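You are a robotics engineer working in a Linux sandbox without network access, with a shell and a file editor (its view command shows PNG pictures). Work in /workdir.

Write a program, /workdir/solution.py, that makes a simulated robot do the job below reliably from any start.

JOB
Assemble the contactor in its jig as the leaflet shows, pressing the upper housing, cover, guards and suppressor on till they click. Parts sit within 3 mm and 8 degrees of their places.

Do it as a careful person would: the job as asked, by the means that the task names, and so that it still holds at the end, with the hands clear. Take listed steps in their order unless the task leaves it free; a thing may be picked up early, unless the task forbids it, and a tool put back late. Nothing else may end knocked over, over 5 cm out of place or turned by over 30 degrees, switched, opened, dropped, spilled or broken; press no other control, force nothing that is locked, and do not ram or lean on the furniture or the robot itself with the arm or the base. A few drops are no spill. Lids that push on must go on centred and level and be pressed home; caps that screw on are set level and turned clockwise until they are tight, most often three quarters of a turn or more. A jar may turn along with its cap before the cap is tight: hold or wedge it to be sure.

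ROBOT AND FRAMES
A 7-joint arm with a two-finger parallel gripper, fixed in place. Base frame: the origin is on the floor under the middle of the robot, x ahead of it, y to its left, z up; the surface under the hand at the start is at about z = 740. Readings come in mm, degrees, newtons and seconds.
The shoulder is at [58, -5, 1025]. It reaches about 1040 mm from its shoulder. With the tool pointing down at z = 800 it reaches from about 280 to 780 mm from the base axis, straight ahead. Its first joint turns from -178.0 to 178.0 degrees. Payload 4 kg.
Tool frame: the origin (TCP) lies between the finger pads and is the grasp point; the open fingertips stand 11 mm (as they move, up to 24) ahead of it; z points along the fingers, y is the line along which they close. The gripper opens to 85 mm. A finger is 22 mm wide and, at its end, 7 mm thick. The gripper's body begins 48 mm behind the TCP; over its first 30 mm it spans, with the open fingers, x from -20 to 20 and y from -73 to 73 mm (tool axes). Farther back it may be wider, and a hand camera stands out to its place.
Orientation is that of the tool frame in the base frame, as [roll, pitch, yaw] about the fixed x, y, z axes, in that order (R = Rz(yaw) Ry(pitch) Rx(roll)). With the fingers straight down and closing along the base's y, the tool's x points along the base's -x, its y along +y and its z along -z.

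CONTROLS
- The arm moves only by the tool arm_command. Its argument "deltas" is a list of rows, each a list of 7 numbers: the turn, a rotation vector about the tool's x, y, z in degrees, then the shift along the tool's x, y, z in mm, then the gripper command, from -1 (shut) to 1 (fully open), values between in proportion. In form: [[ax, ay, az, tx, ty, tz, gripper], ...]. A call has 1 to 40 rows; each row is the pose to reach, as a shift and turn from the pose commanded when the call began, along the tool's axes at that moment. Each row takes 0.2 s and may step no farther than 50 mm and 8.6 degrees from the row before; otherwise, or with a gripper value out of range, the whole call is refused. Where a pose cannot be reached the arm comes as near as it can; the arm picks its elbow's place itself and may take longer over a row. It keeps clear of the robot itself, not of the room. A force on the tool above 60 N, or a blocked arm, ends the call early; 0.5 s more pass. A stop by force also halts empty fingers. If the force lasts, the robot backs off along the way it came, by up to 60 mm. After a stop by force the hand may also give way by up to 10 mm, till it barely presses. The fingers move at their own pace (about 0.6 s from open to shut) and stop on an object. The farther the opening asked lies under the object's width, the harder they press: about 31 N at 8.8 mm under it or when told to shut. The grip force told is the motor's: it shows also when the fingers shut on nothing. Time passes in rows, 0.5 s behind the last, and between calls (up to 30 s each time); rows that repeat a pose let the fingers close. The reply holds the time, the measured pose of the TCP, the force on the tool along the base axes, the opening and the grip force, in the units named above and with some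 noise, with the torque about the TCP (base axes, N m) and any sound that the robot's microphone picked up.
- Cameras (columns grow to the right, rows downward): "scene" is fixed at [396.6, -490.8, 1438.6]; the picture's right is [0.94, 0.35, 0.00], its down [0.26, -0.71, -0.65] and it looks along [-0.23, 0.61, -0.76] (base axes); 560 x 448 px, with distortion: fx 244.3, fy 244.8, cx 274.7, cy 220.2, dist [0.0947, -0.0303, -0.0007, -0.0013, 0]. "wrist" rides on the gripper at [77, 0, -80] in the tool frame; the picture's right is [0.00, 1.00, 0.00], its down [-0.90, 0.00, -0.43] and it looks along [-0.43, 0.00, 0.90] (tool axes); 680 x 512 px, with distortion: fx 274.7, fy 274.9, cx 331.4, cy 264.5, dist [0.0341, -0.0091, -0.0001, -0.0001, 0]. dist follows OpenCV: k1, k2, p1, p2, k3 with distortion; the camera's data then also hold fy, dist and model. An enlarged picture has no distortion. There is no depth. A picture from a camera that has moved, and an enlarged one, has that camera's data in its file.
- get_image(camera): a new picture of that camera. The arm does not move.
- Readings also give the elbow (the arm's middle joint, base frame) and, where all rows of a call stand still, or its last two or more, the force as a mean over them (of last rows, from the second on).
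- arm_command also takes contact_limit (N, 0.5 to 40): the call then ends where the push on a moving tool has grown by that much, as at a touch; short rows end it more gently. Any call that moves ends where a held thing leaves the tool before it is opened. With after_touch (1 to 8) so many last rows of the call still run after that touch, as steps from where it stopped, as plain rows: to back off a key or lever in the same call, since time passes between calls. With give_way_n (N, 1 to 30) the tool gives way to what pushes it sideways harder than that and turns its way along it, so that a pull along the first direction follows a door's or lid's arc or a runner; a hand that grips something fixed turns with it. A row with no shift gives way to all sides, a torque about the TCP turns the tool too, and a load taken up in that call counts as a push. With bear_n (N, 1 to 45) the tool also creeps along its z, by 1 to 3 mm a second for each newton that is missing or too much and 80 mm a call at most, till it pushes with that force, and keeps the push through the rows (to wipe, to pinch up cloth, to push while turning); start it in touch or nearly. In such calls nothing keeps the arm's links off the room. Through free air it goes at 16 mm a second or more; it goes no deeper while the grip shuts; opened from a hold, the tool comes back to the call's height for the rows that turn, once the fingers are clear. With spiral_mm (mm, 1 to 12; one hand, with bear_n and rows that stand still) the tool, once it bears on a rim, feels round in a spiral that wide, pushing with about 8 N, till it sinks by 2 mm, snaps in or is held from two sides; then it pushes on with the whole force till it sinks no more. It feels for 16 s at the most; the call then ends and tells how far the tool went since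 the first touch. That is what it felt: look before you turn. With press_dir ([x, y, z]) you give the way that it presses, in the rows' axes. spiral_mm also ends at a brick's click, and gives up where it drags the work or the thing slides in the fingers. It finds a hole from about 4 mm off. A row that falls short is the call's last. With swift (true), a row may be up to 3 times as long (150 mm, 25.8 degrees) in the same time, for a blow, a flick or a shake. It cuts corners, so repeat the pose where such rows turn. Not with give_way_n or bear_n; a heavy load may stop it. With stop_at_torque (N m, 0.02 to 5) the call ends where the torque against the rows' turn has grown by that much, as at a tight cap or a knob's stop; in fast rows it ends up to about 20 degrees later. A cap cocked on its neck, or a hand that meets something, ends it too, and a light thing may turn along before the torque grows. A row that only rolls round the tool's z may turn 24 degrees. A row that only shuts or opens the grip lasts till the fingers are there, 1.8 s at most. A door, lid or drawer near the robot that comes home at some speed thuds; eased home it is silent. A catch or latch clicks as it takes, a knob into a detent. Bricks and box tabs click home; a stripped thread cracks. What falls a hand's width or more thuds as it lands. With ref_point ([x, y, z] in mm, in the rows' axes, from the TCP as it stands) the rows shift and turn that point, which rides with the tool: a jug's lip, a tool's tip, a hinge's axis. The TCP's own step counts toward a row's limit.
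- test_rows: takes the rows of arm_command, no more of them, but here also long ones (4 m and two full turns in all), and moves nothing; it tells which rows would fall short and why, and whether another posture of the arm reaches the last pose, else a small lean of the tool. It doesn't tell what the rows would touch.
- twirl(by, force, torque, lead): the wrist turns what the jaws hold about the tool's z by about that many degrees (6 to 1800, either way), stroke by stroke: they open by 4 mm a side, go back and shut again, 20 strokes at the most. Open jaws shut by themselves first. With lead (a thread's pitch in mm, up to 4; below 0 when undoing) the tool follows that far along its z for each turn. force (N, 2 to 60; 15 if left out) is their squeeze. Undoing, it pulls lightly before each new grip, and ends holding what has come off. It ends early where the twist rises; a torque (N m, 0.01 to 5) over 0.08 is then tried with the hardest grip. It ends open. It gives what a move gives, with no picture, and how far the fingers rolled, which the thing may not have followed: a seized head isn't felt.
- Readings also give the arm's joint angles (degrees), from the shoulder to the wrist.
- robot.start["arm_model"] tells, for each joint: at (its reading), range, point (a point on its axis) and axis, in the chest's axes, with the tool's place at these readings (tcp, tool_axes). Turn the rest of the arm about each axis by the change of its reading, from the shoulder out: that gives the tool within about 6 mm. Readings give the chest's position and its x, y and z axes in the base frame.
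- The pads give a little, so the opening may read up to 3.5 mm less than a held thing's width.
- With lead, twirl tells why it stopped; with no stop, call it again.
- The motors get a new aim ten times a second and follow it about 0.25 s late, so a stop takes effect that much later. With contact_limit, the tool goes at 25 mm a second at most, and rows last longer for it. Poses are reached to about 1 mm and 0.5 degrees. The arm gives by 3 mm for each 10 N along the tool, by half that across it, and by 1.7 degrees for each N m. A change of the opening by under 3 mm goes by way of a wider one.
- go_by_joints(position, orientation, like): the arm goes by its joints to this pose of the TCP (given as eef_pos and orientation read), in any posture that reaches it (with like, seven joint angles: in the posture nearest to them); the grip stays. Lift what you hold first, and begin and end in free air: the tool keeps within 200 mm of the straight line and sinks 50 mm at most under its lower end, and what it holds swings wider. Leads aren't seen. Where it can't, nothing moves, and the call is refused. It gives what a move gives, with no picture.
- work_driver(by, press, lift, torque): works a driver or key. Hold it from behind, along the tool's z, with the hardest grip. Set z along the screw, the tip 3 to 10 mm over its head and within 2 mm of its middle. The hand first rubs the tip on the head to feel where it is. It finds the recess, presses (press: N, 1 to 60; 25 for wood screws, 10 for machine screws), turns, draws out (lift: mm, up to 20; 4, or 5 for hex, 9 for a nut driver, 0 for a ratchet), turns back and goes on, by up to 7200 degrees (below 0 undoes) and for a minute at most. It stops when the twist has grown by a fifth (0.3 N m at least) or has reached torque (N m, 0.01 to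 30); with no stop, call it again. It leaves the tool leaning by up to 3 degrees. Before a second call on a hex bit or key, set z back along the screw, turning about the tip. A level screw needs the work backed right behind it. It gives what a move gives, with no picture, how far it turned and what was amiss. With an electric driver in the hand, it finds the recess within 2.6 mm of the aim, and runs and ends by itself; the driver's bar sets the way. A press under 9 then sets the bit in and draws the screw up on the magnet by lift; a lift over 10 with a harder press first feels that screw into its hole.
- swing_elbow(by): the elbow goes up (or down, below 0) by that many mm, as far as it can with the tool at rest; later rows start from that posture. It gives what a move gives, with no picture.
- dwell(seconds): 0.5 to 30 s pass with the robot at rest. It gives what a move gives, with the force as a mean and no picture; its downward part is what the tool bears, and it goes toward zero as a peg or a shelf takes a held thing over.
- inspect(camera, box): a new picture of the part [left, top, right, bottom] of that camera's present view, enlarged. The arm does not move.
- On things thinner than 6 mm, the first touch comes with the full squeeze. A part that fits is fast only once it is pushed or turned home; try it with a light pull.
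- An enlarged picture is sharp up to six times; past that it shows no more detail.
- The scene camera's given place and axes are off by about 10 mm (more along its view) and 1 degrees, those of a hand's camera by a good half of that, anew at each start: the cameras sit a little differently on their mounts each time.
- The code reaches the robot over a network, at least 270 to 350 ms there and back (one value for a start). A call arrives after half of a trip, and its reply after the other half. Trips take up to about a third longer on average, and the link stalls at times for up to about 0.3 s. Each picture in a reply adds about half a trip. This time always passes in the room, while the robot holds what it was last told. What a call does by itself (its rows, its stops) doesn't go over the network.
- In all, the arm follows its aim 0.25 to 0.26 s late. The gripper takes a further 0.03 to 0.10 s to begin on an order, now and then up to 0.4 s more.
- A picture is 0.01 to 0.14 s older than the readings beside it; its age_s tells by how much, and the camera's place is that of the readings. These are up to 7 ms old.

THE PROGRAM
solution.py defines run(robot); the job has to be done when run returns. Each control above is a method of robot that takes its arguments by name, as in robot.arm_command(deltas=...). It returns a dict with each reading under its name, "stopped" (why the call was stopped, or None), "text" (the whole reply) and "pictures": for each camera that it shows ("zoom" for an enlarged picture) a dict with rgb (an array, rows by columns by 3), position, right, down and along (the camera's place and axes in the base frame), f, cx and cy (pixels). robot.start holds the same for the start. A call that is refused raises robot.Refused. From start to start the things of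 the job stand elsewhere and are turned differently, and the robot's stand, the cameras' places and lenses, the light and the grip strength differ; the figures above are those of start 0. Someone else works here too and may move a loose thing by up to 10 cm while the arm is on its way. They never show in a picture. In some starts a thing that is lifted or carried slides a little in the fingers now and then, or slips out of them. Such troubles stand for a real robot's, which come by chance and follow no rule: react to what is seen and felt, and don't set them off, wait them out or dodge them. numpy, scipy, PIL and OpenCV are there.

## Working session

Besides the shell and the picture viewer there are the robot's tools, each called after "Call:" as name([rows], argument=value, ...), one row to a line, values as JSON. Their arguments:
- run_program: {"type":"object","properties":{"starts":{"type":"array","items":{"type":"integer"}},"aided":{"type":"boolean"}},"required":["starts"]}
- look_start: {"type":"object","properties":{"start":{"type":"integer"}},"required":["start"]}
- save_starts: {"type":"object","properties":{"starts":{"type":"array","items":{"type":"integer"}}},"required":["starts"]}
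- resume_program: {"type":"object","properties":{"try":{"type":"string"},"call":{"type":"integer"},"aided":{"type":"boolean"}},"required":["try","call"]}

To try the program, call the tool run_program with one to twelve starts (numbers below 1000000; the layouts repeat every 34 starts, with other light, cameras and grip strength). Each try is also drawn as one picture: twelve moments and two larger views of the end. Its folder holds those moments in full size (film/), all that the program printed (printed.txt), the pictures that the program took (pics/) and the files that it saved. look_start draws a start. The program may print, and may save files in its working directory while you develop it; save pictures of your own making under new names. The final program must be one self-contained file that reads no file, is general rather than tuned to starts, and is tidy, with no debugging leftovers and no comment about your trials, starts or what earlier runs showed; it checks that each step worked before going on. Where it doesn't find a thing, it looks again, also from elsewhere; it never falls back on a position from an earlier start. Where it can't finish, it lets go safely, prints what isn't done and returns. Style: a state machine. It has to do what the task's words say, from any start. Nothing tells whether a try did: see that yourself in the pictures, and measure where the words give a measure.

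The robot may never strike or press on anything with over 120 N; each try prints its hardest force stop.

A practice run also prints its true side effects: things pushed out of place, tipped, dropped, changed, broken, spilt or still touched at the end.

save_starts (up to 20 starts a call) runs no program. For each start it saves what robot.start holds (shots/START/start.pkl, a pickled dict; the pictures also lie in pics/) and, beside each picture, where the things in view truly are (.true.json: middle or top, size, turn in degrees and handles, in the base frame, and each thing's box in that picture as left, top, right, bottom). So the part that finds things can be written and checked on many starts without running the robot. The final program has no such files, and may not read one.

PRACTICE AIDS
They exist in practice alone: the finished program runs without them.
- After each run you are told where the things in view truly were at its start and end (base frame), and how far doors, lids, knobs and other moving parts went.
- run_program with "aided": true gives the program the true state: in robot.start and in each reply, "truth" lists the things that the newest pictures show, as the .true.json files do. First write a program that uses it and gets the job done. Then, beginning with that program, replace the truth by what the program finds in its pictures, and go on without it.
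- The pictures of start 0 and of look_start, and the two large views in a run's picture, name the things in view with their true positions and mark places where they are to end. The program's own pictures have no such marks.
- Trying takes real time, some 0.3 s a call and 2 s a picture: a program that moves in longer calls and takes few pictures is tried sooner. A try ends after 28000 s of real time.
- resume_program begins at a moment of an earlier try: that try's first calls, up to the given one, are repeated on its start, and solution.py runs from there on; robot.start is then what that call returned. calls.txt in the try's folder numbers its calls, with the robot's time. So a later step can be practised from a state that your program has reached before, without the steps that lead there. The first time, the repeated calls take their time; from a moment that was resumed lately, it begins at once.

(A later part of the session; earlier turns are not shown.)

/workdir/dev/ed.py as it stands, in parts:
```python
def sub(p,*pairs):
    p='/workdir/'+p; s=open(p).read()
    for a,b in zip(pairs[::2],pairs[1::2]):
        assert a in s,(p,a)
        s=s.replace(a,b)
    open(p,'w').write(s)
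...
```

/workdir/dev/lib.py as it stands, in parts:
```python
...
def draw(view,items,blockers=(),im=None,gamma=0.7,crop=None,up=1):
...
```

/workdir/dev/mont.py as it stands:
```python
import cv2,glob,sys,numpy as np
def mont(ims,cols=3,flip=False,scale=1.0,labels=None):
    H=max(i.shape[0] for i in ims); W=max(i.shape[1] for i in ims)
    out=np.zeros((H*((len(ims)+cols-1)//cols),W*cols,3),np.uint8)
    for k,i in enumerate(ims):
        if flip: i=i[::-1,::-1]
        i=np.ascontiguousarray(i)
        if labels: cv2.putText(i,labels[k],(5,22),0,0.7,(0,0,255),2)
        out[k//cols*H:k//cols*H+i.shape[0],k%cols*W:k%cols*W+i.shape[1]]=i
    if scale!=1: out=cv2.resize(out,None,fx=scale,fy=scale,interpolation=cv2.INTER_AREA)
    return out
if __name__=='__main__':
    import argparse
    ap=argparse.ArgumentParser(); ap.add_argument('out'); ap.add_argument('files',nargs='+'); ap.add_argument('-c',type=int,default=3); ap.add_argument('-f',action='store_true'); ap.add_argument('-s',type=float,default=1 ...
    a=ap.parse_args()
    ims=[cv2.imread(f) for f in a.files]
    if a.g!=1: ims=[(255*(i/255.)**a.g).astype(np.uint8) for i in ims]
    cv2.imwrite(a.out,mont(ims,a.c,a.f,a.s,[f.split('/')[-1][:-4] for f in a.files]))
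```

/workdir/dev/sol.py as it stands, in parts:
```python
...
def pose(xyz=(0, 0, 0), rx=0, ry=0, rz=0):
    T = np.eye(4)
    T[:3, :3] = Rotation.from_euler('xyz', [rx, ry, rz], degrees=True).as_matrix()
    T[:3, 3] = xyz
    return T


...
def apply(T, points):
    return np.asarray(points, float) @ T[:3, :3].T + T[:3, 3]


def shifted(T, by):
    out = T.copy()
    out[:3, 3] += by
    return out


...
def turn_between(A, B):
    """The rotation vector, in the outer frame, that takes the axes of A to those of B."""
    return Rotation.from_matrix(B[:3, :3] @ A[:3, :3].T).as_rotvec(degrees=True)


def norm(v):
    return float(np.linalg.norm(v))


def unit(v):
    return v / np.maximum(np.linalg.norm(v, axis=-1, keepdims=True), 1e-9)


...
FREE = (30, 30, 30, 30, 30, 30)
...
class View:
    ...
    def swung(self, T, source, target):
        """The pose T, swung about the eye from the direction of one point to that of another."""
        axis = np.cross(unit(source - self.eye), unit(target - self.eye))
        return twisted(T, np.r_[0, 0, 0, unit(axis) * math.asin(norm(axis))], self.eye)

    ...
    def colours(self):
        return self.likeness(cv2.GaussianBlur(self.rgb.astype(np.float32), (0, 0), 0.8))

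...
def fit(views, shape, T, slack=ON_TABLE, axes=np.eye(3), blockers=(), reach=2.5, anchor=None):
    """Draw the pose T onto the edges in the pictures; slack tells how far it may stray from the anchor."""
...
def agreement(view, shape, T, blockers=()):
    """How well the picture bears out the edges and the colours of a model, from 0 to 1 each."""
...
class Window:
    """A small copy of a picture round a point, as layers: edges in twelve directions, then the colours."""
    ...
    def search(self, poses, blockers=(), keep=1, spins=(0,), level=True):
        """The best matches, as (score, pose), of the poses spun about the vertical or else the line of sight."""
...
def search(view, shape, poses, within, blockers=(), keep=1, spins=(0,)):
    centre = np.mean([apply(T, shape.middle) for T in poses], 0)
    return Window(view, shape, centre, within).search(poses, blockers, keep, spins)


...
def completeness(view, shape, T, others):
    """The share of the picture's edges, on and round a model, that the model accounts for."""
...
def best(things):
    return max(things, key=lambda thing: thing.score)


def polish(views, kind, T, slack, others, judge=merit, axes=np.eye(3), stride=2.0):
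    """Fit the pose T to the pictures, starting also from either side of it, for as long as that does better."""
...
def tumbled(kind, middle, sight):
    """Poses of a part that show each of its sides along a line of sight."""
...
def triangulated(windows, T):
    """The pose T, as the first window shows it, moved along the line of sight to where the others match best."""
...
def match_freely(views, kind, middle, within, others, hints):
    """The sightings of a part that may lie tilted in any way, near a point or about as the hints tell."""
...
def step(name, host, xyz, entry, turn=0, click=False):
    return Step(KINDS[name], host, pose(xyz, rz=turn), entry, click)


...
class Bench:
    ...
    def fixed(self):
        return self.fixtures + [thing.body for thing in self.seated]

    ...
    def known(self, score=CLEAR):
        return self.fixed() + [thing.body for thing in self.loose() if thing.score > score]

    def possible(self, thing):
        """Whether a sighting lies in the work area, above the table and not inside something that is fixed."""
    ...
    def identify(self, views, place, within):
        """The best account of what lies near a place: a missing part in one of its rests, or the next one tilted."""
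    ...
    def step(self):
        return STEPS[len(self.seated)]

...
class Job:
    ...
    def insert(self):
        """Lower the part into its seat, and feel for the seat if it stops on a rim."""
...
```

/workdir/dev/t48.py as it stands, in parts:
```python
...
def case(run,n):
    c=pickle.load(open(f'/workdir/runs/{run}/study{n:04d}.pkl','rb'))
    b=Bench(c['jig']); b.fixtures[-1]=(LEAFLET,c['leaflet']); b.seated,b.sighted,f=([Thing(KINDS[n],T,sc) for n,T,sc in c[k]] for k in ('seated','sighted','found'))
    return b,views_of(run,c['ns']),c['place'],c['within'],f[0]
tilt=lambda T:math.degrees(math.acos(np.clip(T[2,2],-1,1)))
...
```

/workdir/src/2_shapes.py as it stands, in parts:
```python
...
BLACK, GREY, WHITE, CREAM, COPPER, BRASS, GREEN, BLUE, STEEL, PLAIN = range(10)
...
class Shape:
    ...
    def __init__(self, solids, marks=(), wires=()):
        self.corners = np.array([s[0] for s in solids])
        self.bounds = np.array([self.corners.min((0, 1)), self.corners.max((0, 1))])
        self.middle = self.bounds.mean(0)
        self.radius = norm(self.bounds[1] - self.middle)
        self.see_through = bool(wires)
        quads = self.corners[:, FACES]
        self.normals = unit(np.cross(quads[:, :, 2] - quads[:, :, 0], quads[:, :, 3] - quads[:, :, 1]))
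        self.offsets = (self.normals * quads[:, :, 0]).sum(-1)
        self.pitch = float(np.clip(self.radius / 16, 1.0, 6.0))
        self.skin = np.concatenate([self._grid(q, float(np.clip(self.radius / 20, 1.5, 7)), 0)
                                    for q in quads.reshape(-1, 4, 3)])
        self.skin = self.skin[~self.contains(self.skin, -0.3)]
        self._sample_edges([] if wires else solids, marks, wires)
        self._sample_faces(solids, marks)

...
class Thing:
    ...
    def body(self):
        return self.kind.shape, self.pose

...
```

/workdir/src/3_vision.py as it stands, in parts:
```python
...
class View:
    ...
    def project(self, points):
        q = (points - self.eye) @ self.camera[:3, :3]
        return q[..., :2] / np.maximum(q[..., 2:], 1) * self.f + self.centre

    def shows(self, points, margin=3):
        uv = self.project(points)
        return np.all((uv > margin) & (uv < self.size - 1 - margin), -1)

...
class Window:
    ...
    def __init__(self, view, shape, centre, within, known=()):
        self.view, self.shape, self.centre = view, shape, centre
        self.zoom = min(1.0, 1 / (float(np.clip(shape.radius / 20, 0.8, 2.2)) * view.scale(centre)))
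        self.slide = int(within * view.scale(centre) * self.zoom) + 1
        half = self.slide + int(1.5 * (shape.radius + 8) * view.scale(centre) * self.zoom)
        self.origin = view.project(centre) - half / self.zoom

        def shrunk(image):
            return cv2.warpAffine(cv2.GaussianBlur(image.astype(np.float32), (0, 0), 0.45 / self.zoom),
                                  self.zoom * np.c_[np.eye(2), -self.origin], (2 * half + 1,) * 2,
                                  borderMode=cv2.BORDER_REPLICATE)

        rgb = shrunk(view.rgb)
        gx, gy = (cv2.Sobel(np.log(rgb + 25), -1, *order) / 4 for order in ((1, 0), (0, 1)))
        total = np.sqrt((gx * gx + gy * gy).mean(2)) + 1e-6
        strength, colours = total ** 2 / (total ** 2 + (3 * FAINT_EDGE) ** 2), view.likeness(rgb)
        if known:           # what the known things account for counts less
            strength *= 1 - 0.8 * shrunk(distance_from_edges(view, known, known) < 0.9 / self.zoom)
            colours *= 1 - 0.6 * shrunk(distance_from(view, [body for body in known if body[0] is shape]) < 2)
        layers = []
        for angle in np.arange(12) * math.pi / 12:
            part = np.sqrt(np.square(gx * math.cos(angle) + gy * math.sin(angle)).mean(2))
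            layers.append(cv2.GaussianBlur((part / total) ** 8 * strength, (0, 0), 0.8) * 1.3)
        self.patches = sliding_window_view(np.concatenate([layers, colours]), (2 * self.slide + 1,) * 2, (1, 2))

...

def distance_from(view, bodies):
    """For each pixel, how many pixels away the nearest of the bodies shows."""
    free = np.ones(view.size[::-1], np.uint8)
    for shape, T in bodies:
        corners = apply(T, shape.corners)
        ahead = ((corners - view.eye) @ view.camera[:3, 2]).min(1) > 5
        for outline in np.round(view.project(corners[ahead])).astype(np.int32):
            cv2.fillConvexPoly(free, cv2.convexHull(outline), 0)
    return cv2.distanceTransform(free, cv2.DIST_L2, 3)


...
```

```bash
cd /workdir/dev; export OMP_NUM_THREADS=1 OPENBLAS_NUM_THREADS=1; cat > t52.py <<'E'
from t48 import *
ims=[]
for n in (639,649):
    b,vs,place,within,t=case('029_start48',n)
    ims+=[v.rgb[...,::-1].copy() for v in vs]
cv2.imwrite('/tmp/m.png',mont(ims,3,scale=0.8))
E
python t52.py; grep -n "def mont" -A12 lib.py mont.py | head -40; grep -n "def draw" -A16 lib.py
```

```text
mont.py:2:def mont(ims,cols=3,flip=False,scale=1.0,labels=None):
mont.py-3-    H=max(i.shape[0] for i in ims); W=max(i.shape[1] for i in ims)
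mont.py-4-    out=np.zeros((H*((len(ims)+cols-1)//cols),W*cols,3),np.uint8)
mont.py-5-    for k,i in enumerate(ims):
mont.py-6-        if flip: i=i[::-1,::-1]
mont.py-7-        i=np.ascontiguousarray(i)
mont.py-8-        if labels: cv2.putText(i,labels[k],(5,22),0,0.7,(0,0,255),2)
mont.py-9-        out[k//cols*H:k//cols*H+i.shape[0],k%cols*W:k%cols*W+i.shape[1]]=i
mont.py-10-    if scale!=1: out=cv2.resize(out,None,fx=scale,fy=scale,interpolation=cv2.INTER_AREA)
mont.py-11-    return out
mont.py-12-if __name__=='__main__':
mont.py-13-    import argparse
mont.py-14-    ap=argparse.ArgumentParser(); ap.add_argument('out'); ap.add_argument('files',nargs='+'); ap.add_argument('-c',type=int,default=3); ap.add_argument('-f',action='store_true'); ap.add_argument('-s',type=float,default=1); ap.add_argument('-g',type=float,default=1)
13:def draw(view,items,blockers=(),im=None,gamma=0.7,crop=None,up=1):
14-    if im is None: im=np.ascontiguousarray((255*(view.rgb[...,::-1]/255.)**gamma).astype(np.uint8))
15-    if up!=1: im=cv2.resize(im,None,fx=up,fy=up,interpolation=cv2.INTER_CUBIC)
16-    for it in items:
17-        sh,T=it[:2]; col=it[2] if len(it)>2 else (0,0,255)
18-        p,a,c,w=visible_edges(view,sh,T,blockers)
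19-        for (u,v),ww in zip((view.project(p)+.5)*up-.5,w):
20-            cv2.circle(im,(int(round(u*16)),int(round(v*16))),14,col if ww>.31 else (255,120,0),-1,cv2.LINE_AA,4)
21-    if crop is not None:
22-        sh,T=items[0][:2]; c=apply(T,sh.middle); u,v=view.project(c)*up; h=(sh.radius*1.05+crop)*view.scale(c)*up
23-        im=cv2.getRectSubPix(im,(int(2*h),int(2*h)),(float(u),float(v)))
24-    return im
25-def runviews(run):
26-    V=pickle.load(open(f'/workdir/runs/{run}/views.pkl','rb')); out={}
27-    F=sorted(glob.glob(f'/workdir/runs/{run}/pics/*_zoom.png'),key=lambda x:int(os.path.basename(x).split('_')[0]))
28-    if len(F)>len(V): F=F[-len(V):]
29-    for (n,v),f in zip(V.items(),F):
```

View /tmp/m.png

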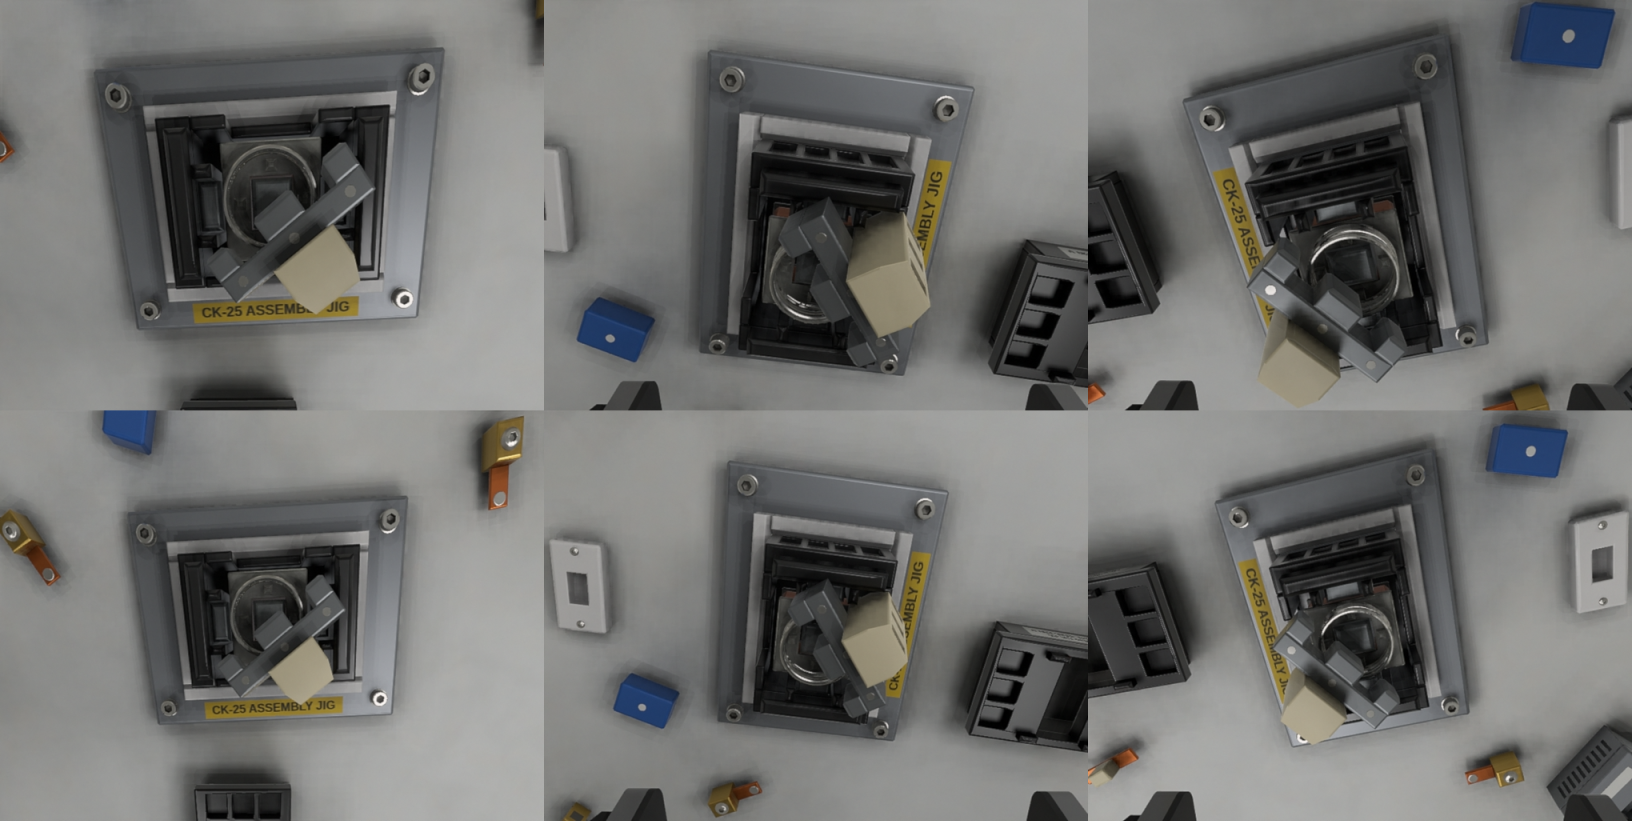

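```bash
cd /workdir/dev; export OMP_NUM_THREADS=1 OPENBLAS_NUM_THREADS=1; cat > t53.py <<'E'
from t48 import *
truth=np.array([581.02,-35.97,805.97])
ims=[]
for n in (539,549,639,649):
    b,vs,place,within,t=case('029_start48',n); kind=b.step.kind; known=b.known(); shape=kind.shape
    windows, rough = [Window(view, shape, place, within, known) for view in vs], []
    for i, window in enumerate(windows):
        poses = tumbled(kind, place, unit(window.view.eye - place))
        rough += [triangulated(windows[i:] + windows[:i], T) for _, T in window.search(poses, (), 40, range(0, 360, 8), level=False)]
    rough.sort(key=lambda p:-p[0])
    print(n,[(i,round(float(s),2),round(tilt(T)),round(norm(apply(T,shape.middle)-truth))) for i,(s,T) in enumerate(rough[:14])])
    f=match_freely(vs,kind,place,within,known,[])
    print('  ',[(round(x.score,2),round(tilt(x.pose)),(x.middle-truth).round(1).tolist(),b.possible(x)) for x in f])
    if n==649:
        for v in vs: ims.append(draw(v,[f[0].body],b.fixed(),crop=20,up=2))
        T=f[0].pose
        for v in vs: print(agreement(v,shape,T,known),completeness(v,shape,T,known))
cv2.imwrite('/tmp/m.png',mont(ims,3,scale=1))
E
python t53.py
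```

```text
539 [(0, 1.18, 99, 93), (1, 1.13, 91, 105), (2, 1.12, 90, 81), (3, 1.12, 65, 94), (4, 1.11, 94, 90), (5, 1.1, 67, 110), (6, 1.09, 117, 112), (7, 1.09, 100, 95), (8, 1.06, 94, 72), (9, 1.04, 117, 96), (10, 1.04, 142, 103), (11, 1.03, 159, 96), (12, 1.03, 175, 97), (13, 1.03, 123, 68)]
   [(np.float64(0.33), 80, [49.8, 36.2, -44.4], False), (0.35, 87, [47.3, 31.2, -34.5], np.True_), (np.float64(0.29), 91, [48.5, 36.6, -40.8], False)]
549 [(0, 1.13, 70, 74), (1, 1.11, 99, 63), (2, 1.1, 89, 64), (3, 1.09, 95, 75), (4, 1.07, 151, 72), (5, 1.06, 156, 86), (6, 1.06, 95, 78), (7, 1.05, 93, 55), (8, 1.05, 158, 78), (9, 1.05, 96, 87), (10, 1.04, 153, 80), (11, 1.04, 113, 75), (12, 1.04, 114, 86), (13, 1.03, 98, 67)]
   [(0.39, 94, [56.7, 15.4, -24.2], np.True_), (0.38, 75, [49.5, 13.0, -25.5], np.True_), (0.37, 159, [61.5, -29.3, -55.0], False)]
639 [(0, 1.17, 92, 100), (1, 1.14, 97, 94), (2, 1.14, 159, 100), (3, 1.13, 154, 103), (4, 1.13, 111, 100), (5, 1.11, 68, 85), (6, 1.11, 89, 98), (7, 1.1, 96, 87), (8, 1.1, 66, 76), (9, 1.1, 115, 102), (10, 1.08, 92, 76), (11, 1.07, 174, 100), (12, 1.06, 143, 99), (13, 1.06, 99, 43)]
   [(0.36, 91, [38.9, 6.4, -9.4], np.True_), (0.34, 99, [32.7, 6.5, -8.8], np.True_), (0.35, 86, [37.6, 6.3, -6.4], np.True_)]
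649 [(0, 1.11, 96, 78), (1, 1.1, 99, 67), (2, 1.09, 71, 75), (3, 1.08, 90, 64), (4, 1.06, 100, 82), (5, 1.06, 157, 79), (6, 1.06, 152, 80), (7, 1.05, 156, 85), (8, 1.04, 113, 76), (9, 1.04, 96, 87), (10, 1.04, 68, 74), (11, 1.04, 114, 86), (12, 1.03, 155, 72), (13, 1.03, 150, 85)]
   [(0.35, 140, [56.5, -14.8, -40.4], False), (0.36, 161, [60.5, -31.6, -54.4], False), (0.35, 114, [59.9, 29.2, -48.2], False)]
(np.float64(0.15411397450264586), np.float64(0.6043314478106004)) 0.5085287846481876
(np.float64(0.14132149691343318), np.float64(0.6107795704897259)) 0.5145687645687645
(np.float64(0.17183338634372555), np.float64(0.5057213884651461)) 0.5576478361413941
```

```bash
cd /workdir/dev; export OMP_NUM_THREADS=1 OPENBLAS_NUM_THREADS=1; cat > t53.py <<'E'
from t48 import *
truth=np.array([581.02,-35.97,805.97])
ims=[]
for n in (649,):
    b,vs,place,within,t=case('029_start48',n); kind=b.step.kind; known=b.known(); shape=kind.shape
    C=[]
    for yaw in range(-70,-30,10):
      for s in (-83,83):
        T=pose(rz=yaw)@pose(rx=s); T=shifted(T,truth-apply(T,shape.middle))
        C.append(polish(vs,kind,fit(vs,shape,T,FREE,blockers=known,reach=5),FREE,known))
    f=best(C); print(f.score,f.middle,tilt(f.pose),b.possible(f))
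    T=f.pose
    for v in vs: print(agreement(v,shape,T,known),completeness(v,shape,T,known))
    for v in vs: ims.append(draw(v,[f.body],b.fixed(),crop=20,up=2))
    windows = [Window(view, shape, place, within, known) for view in vs]
    print(triangulated(windows,T)[0])
    for w in windows:
        print('true',w.search([w.view.swung(T,f.middle,place)],(),1,(0,),level=False)[0][0])
        poses = tumbled(kind, place, unit(w.view.eye - place))
        r=w.search(poses, (), 100, range(0, 360, 8), level=False)
        print(len(poses),[(round(float(s),2),round(min(norm(turn_between(P,T@tw)) for tw in kind.twins))) for s,P in r[:40]])
        ims.append(draw(w.view,[(shape,r[0][1])],(),crop=20,up=2))
cv2.imwrite('/tmp/m.png',mont(ims,3,scale=1))
E
python t53.py
```

```text
0.6763356363707764 [581.13 -35.65 805.21] 82.81474022150005 True
(np.float64(0.656382294244623), np.float64(0.8845562088985137)) 0.7148407148407149
(np.float64(0.6207221496781581), np.float64(0.8160815869622758)) 0.7477635161415791
(np.float64(0.5321425037941105), np.float64(0.7633622671269698)) 0.6735193343122858
1.0407331
true 0.34942764
80 [(0.4, 36), (0.4, 140), (0.39, 58), (0.38, 144), (0.38, 128), (0.38, 148), (0.38, 146), (0.38, 90), (0.38, 126), (0.37, 46), (0.37, 83), (0.37, 65), (0.37, 30), (0.37, 89), (0.36, 128), (0.36, 126), (0.36, 127), (0.36, 109), (0.36, 69), (0.36, 103), (0.36, 147), (0.36, 56), (0.36, 140), (0.36, 80), (0.36, 67), (0.35, 96), (0.35, 41), (0.35, 145), (0.35, 43), (0.35, 149), (0.35, 125), (0.35, 85), (0.35, 141), (0.34, 143), (0.34, 137), (0.34, 96), (0.34, 62), (0.34, 110), (0.34, 84), (0.34, 136)]
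true 0.3743743
80 [(0.43, 148), (0.42, 148), (0.41, 148), (0.4, 144), (0.4, 66), (0.4, 130), (0.39, 151), (0.39, 139), (0.39, 81), (0.39, 107), (0.38, 9), (0.38, 141), (0.38, 129), (0.38, 54), (0.38, 145), (0.37, 148), (0.37, 131), (0.37, 150), (0.37, 120), (0.37, 75), (0.37, 150), (0.37, 120), (0.37, 110), (0.37, 127), (0.37, 88), (0.36, 52), (0.36, 153), (0.36, 137), (0.36, 79), (0.36, 82), (0.35, 149), (0.35, 58), (0.35, 48), (0.35, 127), (0.35, 78), (0.35, 147), (0.35, 68), (0.35, 117), (0.35, 152), (0.35, 147)]
true 0.31693113
80 [(0.41, 135), (0.4, 141), (0.4, 132), (0.39, 53), (0.39, 140), (0.38, 146), (0.38, 81), (0.38, 44), (0.38, 122), (0.38, 139), (0.38, 50), (0.38, 55), (0.37, 125), (0.37, 114), (0.37, 116), (0.37, 135), (0.36, 89), (0.36, 62), (0.36, 148), (0.36, 133), (0.36, 92), (0.36, 96), (0.36, 51), (0.36, 68), (0.36, 42), (0.35, 89), (0.35, 107), (0.35, 128), (0.35, 130), (0.35, 139), (0.35, 50), (0.35, 61), (0.35, 138), (0.34, 54), (0.34, 120), (0.34, 69), (0.34, 81), (0.34, 107), (0.34, 44), (0.34, 65)]
```

View /tmp/m.png

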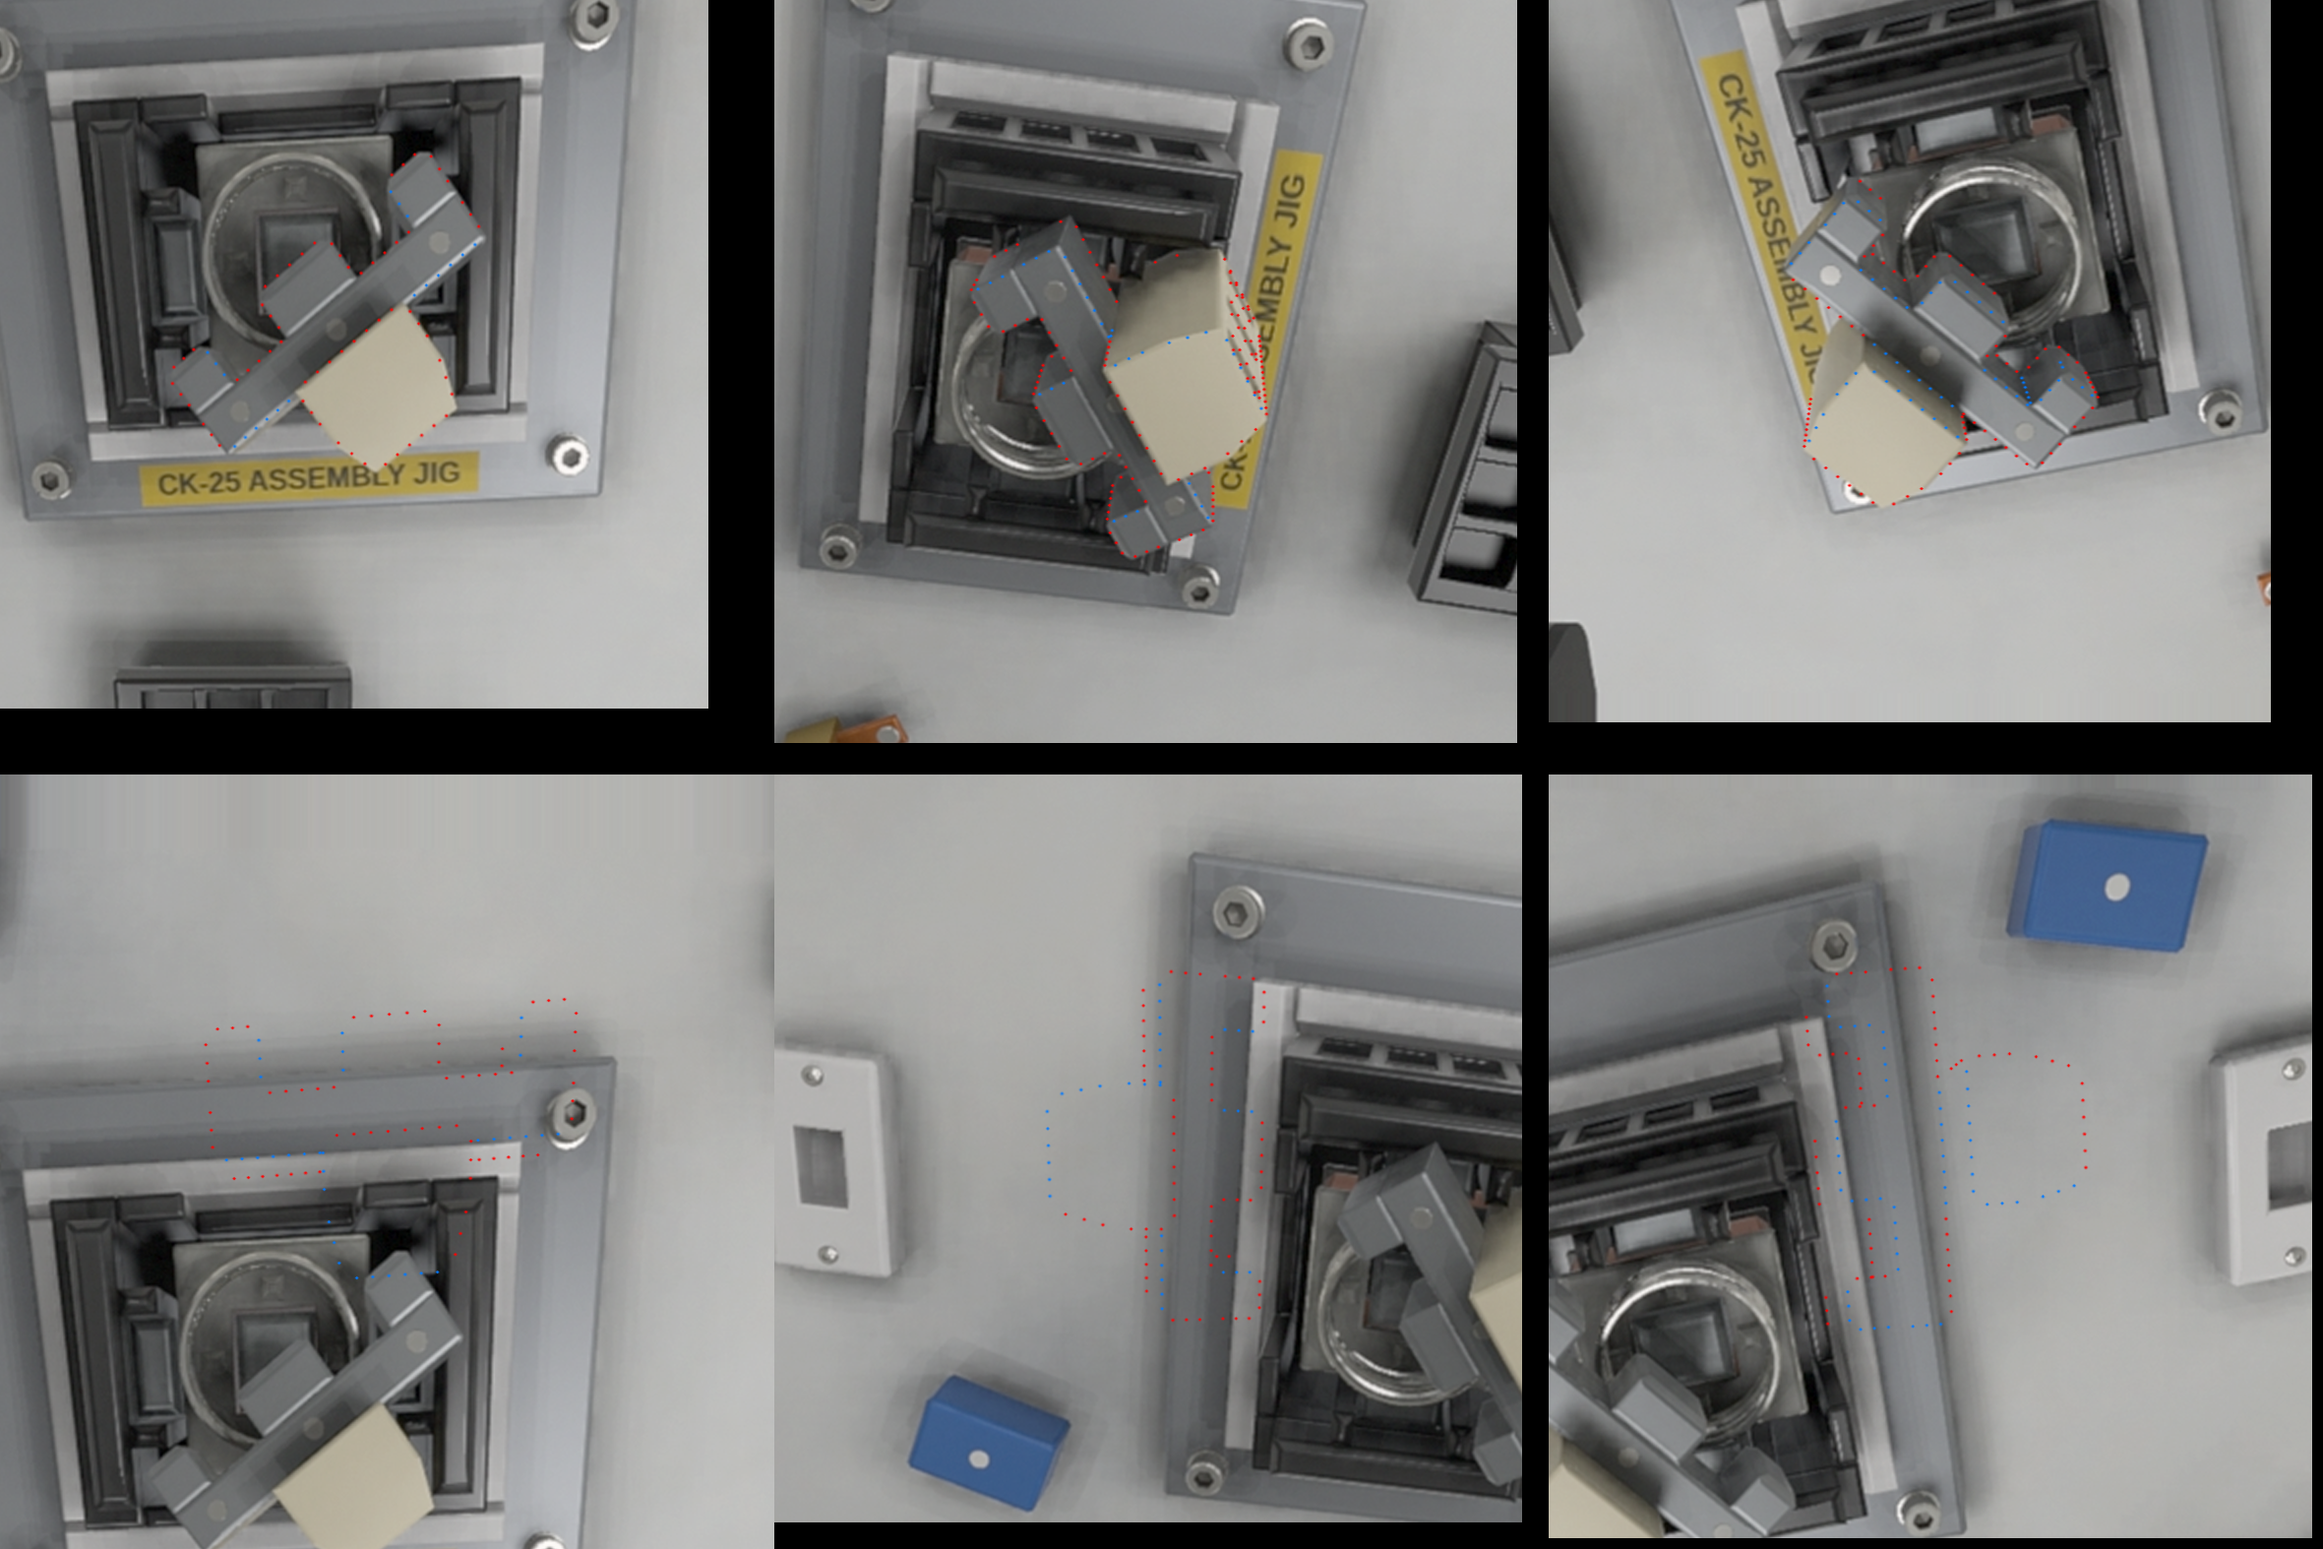

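```bash
cd /workdir/dev; export OMP_NUM_THREADS=1 OPENBLAS_NUM_THREADS=1; cat > t54.py <<'E'
from t48 import *
b,vs,place,within,t=case('029_start48',649)
ims=[]
for c in (CREAM,GREY,WHITE):
    for v in vs: ims.append(cv2.cvtColor((v.colours[c]*255).astype(np.uint8),cv2.COLOR_GRAY2BGR))
cv2.imwrite('/tmp/m.png',mont(ims,3,scale=0.5))
for v in vs: print(v.white, v.rgb[20:60,20:60].mean((0,1)), v.rgb[400:440,20:60].mean((0,1)))
E
python t54.py; cat t50.py
```

```text
[166.   166.   160.61] [148.28 148.15 145.26] [143.08 143.06 140.35]
[149.   149.   144.16] [145.51 145.08 141.39] [135.53 135.87 133.07]
[159.   159.   153.84] [156.39 156.96 155.19] [108.73  94.76  85.57]
from t48 import *
A=pickle.load(open('tilted.pkl','rb'))[int(sys.argv[1])::2]
for run,n,name,q in A:
    b,vs,place,within,t=case(run,n)
    if abs(q['centre'][2]-place[2])>45: continue
    t0=time.time(); f=b.identify(vs,place,within)
    ok=lambda t:'ok ' if norm(t.middle-q['centre'])<2.5 and t.score>=.52 else 'BAD' if t.score>=.52 else 'no '
    print(ok(t),ok(f),run,n,name,q['tilt'],'old %.2f/%.1f new %.2f/%.1f tilt %.0f'%(t.score,norm(t.middle-q['centre']),f.score,norm(f.middle-q['centre']),tilt(f.pose)),'%.0fs'%(time.time()-t0),flush=True)
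```

View /tmp/m.png

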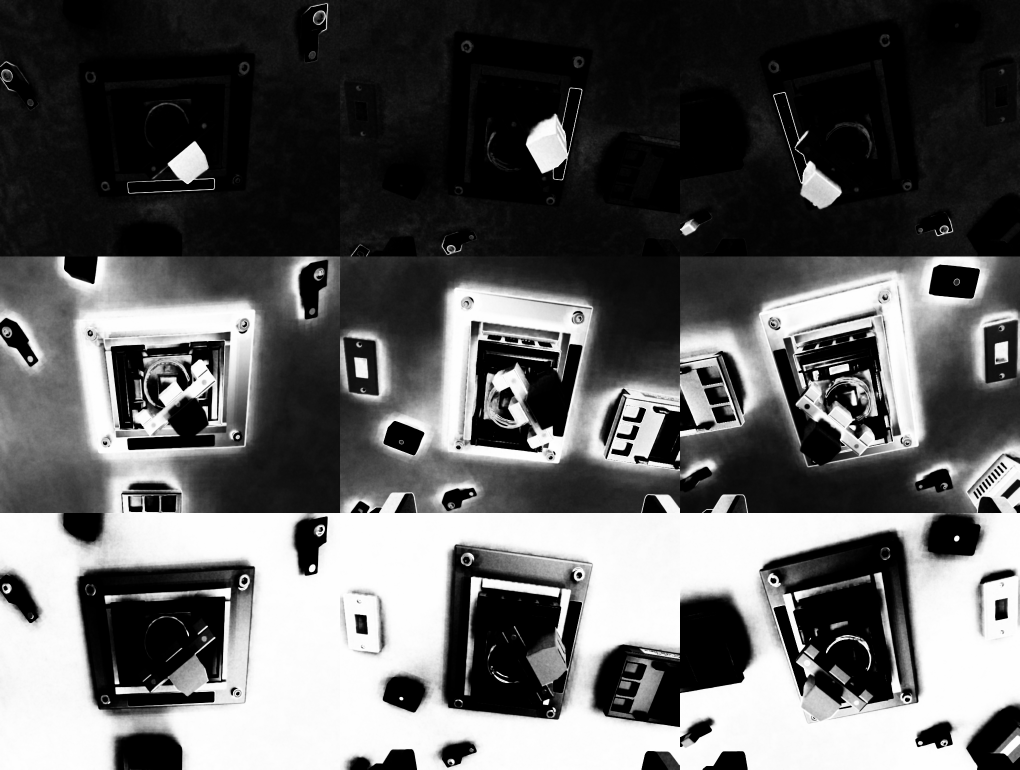

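```bash
cd /workdir; cp -r src dev/src_029; cat dev/ed.py; cat dev/lib.py | head -12; cat dev/build.py
```

```text
def sub(p,*pairs):
    p='/workdir/'+p; s=open(p).read()
    for a,b in zip(pairs[::2],pairs[1::2]):
        assert a in s,(p,a)
        s=s.replace(a,b)
    open(p,'w').write(s)
def cut(p,start,end,new):
    p='/workdir/'+p; s=open(p).read(); a=s.index(start); b=s.index(end,a+1) if end else len(s)
    open(p,'w').write(s[:a]+new+s[b:])
import sys,glob,pickle,os,time
sys.path.insert(0,'/workdir/dev')
_src=''.join(open(f).read() for f in sorted(glob.glob('/workdir/src/[1-9]_*.py')))
open('/workdir/dev/sol.py','w').write(_src)
from sol import *
from mont import mont
np.set_printoptions(precision=2,suppress=True,linewidth=200)
def lean(axis): return math.degrees(math.acos(min(1.0, abs(axis[2]))))
MOUNT0=pose([77,0,-80.2],-25.48,0,90)
def toolT(v): return pose(v['eef_pos'],*v['orientation'])
def cast_of(rgb):
    c=np.percentile(rgb.reshape(-1,3),75,axis=0); return c/c[1]
import glob,sys,argparse,pickle,base64
ap=argparse.ArgumentParser(); ap.add_argument('--final',action='store_true'); ap.add_argument('--stop',type=int,default=99); ap.add_argument('--resume'); ap.add_argument('--step',type=int); ap.add_argument('--extra'); ap.add_argument('--limit',type=int,default=2400); ap.add_argument('--tries',type=int,default=2)
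ap.add_argument('--call',type=int); a=ap.parse_args()
src=''.join(open(f).read() for f in sorted(glob.glob('/workdir/src/[1-9]_*.py')))
if not a.final:
    res=None; call=0
    if a.resume:
        ck=pickle.load(open(f'/workdir/runs/{a.resume}/ck.pkl','rb')); call=a.call or min(n for n,c in ck.items() if c['step']==a.step)
        res=base64.b64encode(pickle.dumps(ck[call])).decode(); print('resume at call',call)
    src+=f'\nLIMIT={a.limit}\nTRIES={a.tries}\nSTOP={a.stop}\nRESUME={res!r}\nCALL0={call}\n'+open('/workdir/dev/wrap.py').read()
    if a.extra: src+=open(a.extra).read()
open('/workdir/solution.py','w').write(src); compile(src,'s','exec'); print(len(src.split('\n')),'lines')
```

```bash
cd /workdir/dev; export OMP_NUM_THREADS=1 OPENBLAS_NUM_THREADS=1; cat > /tmp/e.py <<'E'
import sys; sys.path.insert(0,'/workdir/dev')
from ed import *
sub('src/2_shapes.py',"""        self.corners = np.array([s[0] for s in solids])
""","""        self.corners, self.colours = np.array([s[0] for s in solids]), [s[1] for s in solids]
""")
sub('src/3_vision.py',"""            colours *= 1 - 0.6 * shrunk(distance_from(view, [body for body in known if body[0] is shape]) < 2)
""","""            expected = painted(view, known)
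            colours *= [1 - 0.6 * cv2.dilate(shrunk(expected == c), np.ones((5, 5))) for c in range(len(colours))]
""",
'''def distance_from(view, bodies):
    """For each pixel, how many pixels away the nearest of the bodies shows."""
    free = np.ones(view.size[::-1], np.uint8)
    for shape, T in bodies:
        corners = apply(T, shape.corners)
        ahead = ((corners - view.eye) @ view.camera[:3, 2]).min(1) > 5
        for outline in np.round(view.project(corners[ahead])).astype(np.int32):
            cv2.fillConvexPoly(free, cv2.convexHull(outline), 0)
    return cv2.distanceTransform(free, cv2.DIST_L2, 3)
''','''def painted(view, bodies):
    """For each pixel, the colour of the highest block of the bodies that shows there; -1 if none does."""
    canvas = np.full(view.size[::-1], -1, np.int8)
    solids = [solid for shape, T in bodies for solid in zip(apply(T, shape.corners), shape.colours)]
    for corners, colour in sorted(solids, key=lambda solid: solid[0][:, 2].max()):
        if ((corners - view.eye) @ view.camera[:3, 2]).min() > 5:
            cv2.fillConvexPoly(canvas, cv2.convexHull(np.round(view.project(corners)).astype(np.int32)), colour)
    return canvas


def distance_from(view, bodies):
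    """For each pixel, how many pixels away the nearest of the bodies shows."""
    return cv2.distanceTransform((painted(view, bodies) < 0).astype(np.uint8), cv2.DIST_L2, 3)
''')
E
python /tmp/e.py
cat > t53.py <<'E'
from t48 import *
truth=np.array([581.02,-35.97,805.97])
for n in (539,549,599,639,649):
  b,vs,place,within,t=case('029_start48',n); kind=b.step.kind; known=b.known(); shape=kind.shape
  for within in (50,25):
    t0=time.time()
    windows, rough = [Window(view, shape, place, within, known) for view in vs], []
    for i, window in enumerate(windows):
        poses = tumbled(kind, place, unit(window.view.eye - place))
        rough += [triangulated(windows[i:] + windows[:i], T) for _, T in window.search(poses, (), 40, range(0, 360, 8), level=False)]
    rough.sort(key=lambda p:-p[0])
    print(n,within,[(i,round(float(s),2),round(tilt(T)),round(norm(apply(T,shape.middle)-truth))) for i,(s,T) in enumerate(rough[:14])])
    f=b.identify(vs,place,within)
    print('  ',round(f.score,2),round(tilt(f.pose)),(f.middle-truth).round(1).tolist(),round(time.time()-t0))
E
python t53.py
```

```text
539 50 [(0, 1.07, 67, 110), (1, 1.02, 65, 106), (2, 0.99, 123, 68), (3, 0.97, 60, 89), (4, 0.94, 92, 69), (5, 0.94, 63, 113), (6, 0.9, 170, 64), (7, 0.89, 122, 78), (8, 0.88, 91, 90), (9, 0.88, 72, 87), (10, 0.88, 56, 83), (11, 0.88, 75, 10), (12, 0.88, 90, 81), (13, 0.87, 92, 98)]
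   0.0 0 [11.6, 13.2, -31.5] 33
539 25 [(0, 0.87, 95, 13), (1, 0.84, 68, 18), (2, 0.83, 83, 14), (3, 0.83, 93, 11), (4, 0.82, 85, 13), (5, 0.81, 75, 16), (6, 0.81, 72, 24), (7, 0.8, 84, 13), (8, 0.8, 88, 12), (9, 0.79, 95, 16), (10, 0.79, 85, 12), (11, 0.79, 78, 24), (12, 0.78, 139, 11), (13, 0.78, 85, 14)]
   0.0 0 [11.6, 13.2, -31.5] 26
549 50 [(0, 1.09, 70, 78), (1, 1.0, 69, 68), (2, 1.0, 77, 4), (3, 0.99, 119, 57), (4, 0.96, 120, 72), (5, 0.96, 65, 70), (6, 0.95, 61, 80), (7, 0.95, 68, 82), (8, 0.95, 81, 10), (9, 0.95, 77, 5), (10, 0.95, 80, 5), (11, 0.94, 65, 65), (12, 0.94, 87, 5), (13, 0.94, 97, 59)]
   0.66 83 [0.0, 0.0, -0.2] 27
549 25 [(0, 1.0, 77, 3), (1, 0.99, 70, 2), (2, 0.98, 86, 2), (3, 0.95, 81, 10), (4, 0.95, 77, 5), (5, 0.95, 98, 3), (6, 0.95, 80, 5), (7, 0.94, 87, 0), (8, 0.93, 103, 5), (9, 0.92, 73, 57), (10, 0.9, 87, 4), (11, 0.89, 102, 6), (12, 0.87, 69, 37), (13, 0.87, 89, 4)]
   0.66 83 [0.0, 0.0, -0.2] 20
599 50 [(0, 1.04, 71, 75), (1, 1.01, 77, 4), (2, 1.01, 65, 75), (3, 1.0, 70, 2), (4, 0.97, 68, 74), (5, 0.97, 80, 6), (6, 0.96, 77, 6), (7, 0.95, 68, 83), (8, 0.95, 120, 72), (9, 0.94, 103, 6), (10, 0.94, 87, 1), (11, 0.94, 81, 10), (12, 0.94, 96, 61), (13, 0.93, 61, 80)]
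   0.68 82 [0.0, 0.2, -0.3] 26
599 25 [(0, 1.01, 77, 4), (1, 1.0, 70, 2), (2, 0.99, 86, 2), (3, 0.97, 80, 6), (4, 0.96, 77, 6), (5, 0.96, 98, 5), (6, 0.94, 103, 6), (7, 0.94, 87, 1), (8, 0.94, 81, 10), (9, 0.93, 74, 57), (10, 0.89, 87, 4), (11, 0.88, 102, 6), (12, 0.88, 97, 7), (13, 0.87, 89, 4)]
   0.68 82 [0.0, 0.2, -0.3] 22
639 50 [(0, 1.07, 68, 113), (1, 1.04, 67, 76), (2, 1.02, 67, 79), (3, 1.02, 66, 76), (4, 1.02, 79, 6), (5, 1.01, 61, 91), (6, 0.98, 65, 106), (7, 0.93, 92, 99), (8, 0.91, 91, 67), (9, 0.9, 58, 79), (10, 0.89, 111, 99), (11, 0.89, 62, 79), (12, 0.88, 76, 13), (13, 0.86, 85, 8)]
   0.66 82 [0.0, 0.2, -0.9] 40
639 25 [(0, 0.88, 76, 13), (1, 0.86, 104, 7), (2, 0.85, 99, 9), (3, 0.85, 95, 12), (4, 0.85, 72, 90), (5, 0.85, 89, 8), (6, 0.84, 84, 10), (7, 0.84, 76, 15), (8, 0.83, 112, 7), (9, 0.83, 110, 9), (10, 0.83, 99, 9), (11, 0.83, 87, 9), (12, 0.82, 126, 10), (13, 0.82, 83, 11)]
   0.66 82 [0.0, 0.2, -0.8] 30
649 50 [(0, 1.06, 71, 79), (1, 1.0, 77, 2), (2, 0.99, 65, 75), (3, 0.99, 71, 2), (4, 0.99, 119, 57), (5, 0.97, 120, 70), (6, 0.96, 68, 74), (7, 0.96, 77, 3), (8, 0.95, 80, 2), (9, 0.95, 166, 68), (10, 0.94, 87, 5), (11, 0.94, 65, 69), (12, 0.93, 68, 82), (13, 0.93, 61, 80)]
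   0.68 83 [0.1, 0.3, -0.7] 25
649 25 [(0, 1.0, 77, 2), (1, 0.99, 71, 2), (2, 0.97, 86, 5), (3, 0.96, 77, 3), (4, 0.95, 80, 2), (5, 0.95, 99, 4), (6, 0.94, 87, 5), (7, 0.93, 103, 5), (8, 0.93, 73, 57), (9, 0.9, 81, 10), (10, 0.9, 87, 4), (11, 0.89, 103, 7), (12, 0.88, 89, 4), (13, 0.87, 74, 4)]
   0.68 83 [0.1, 0.3, -0.8] 19
```

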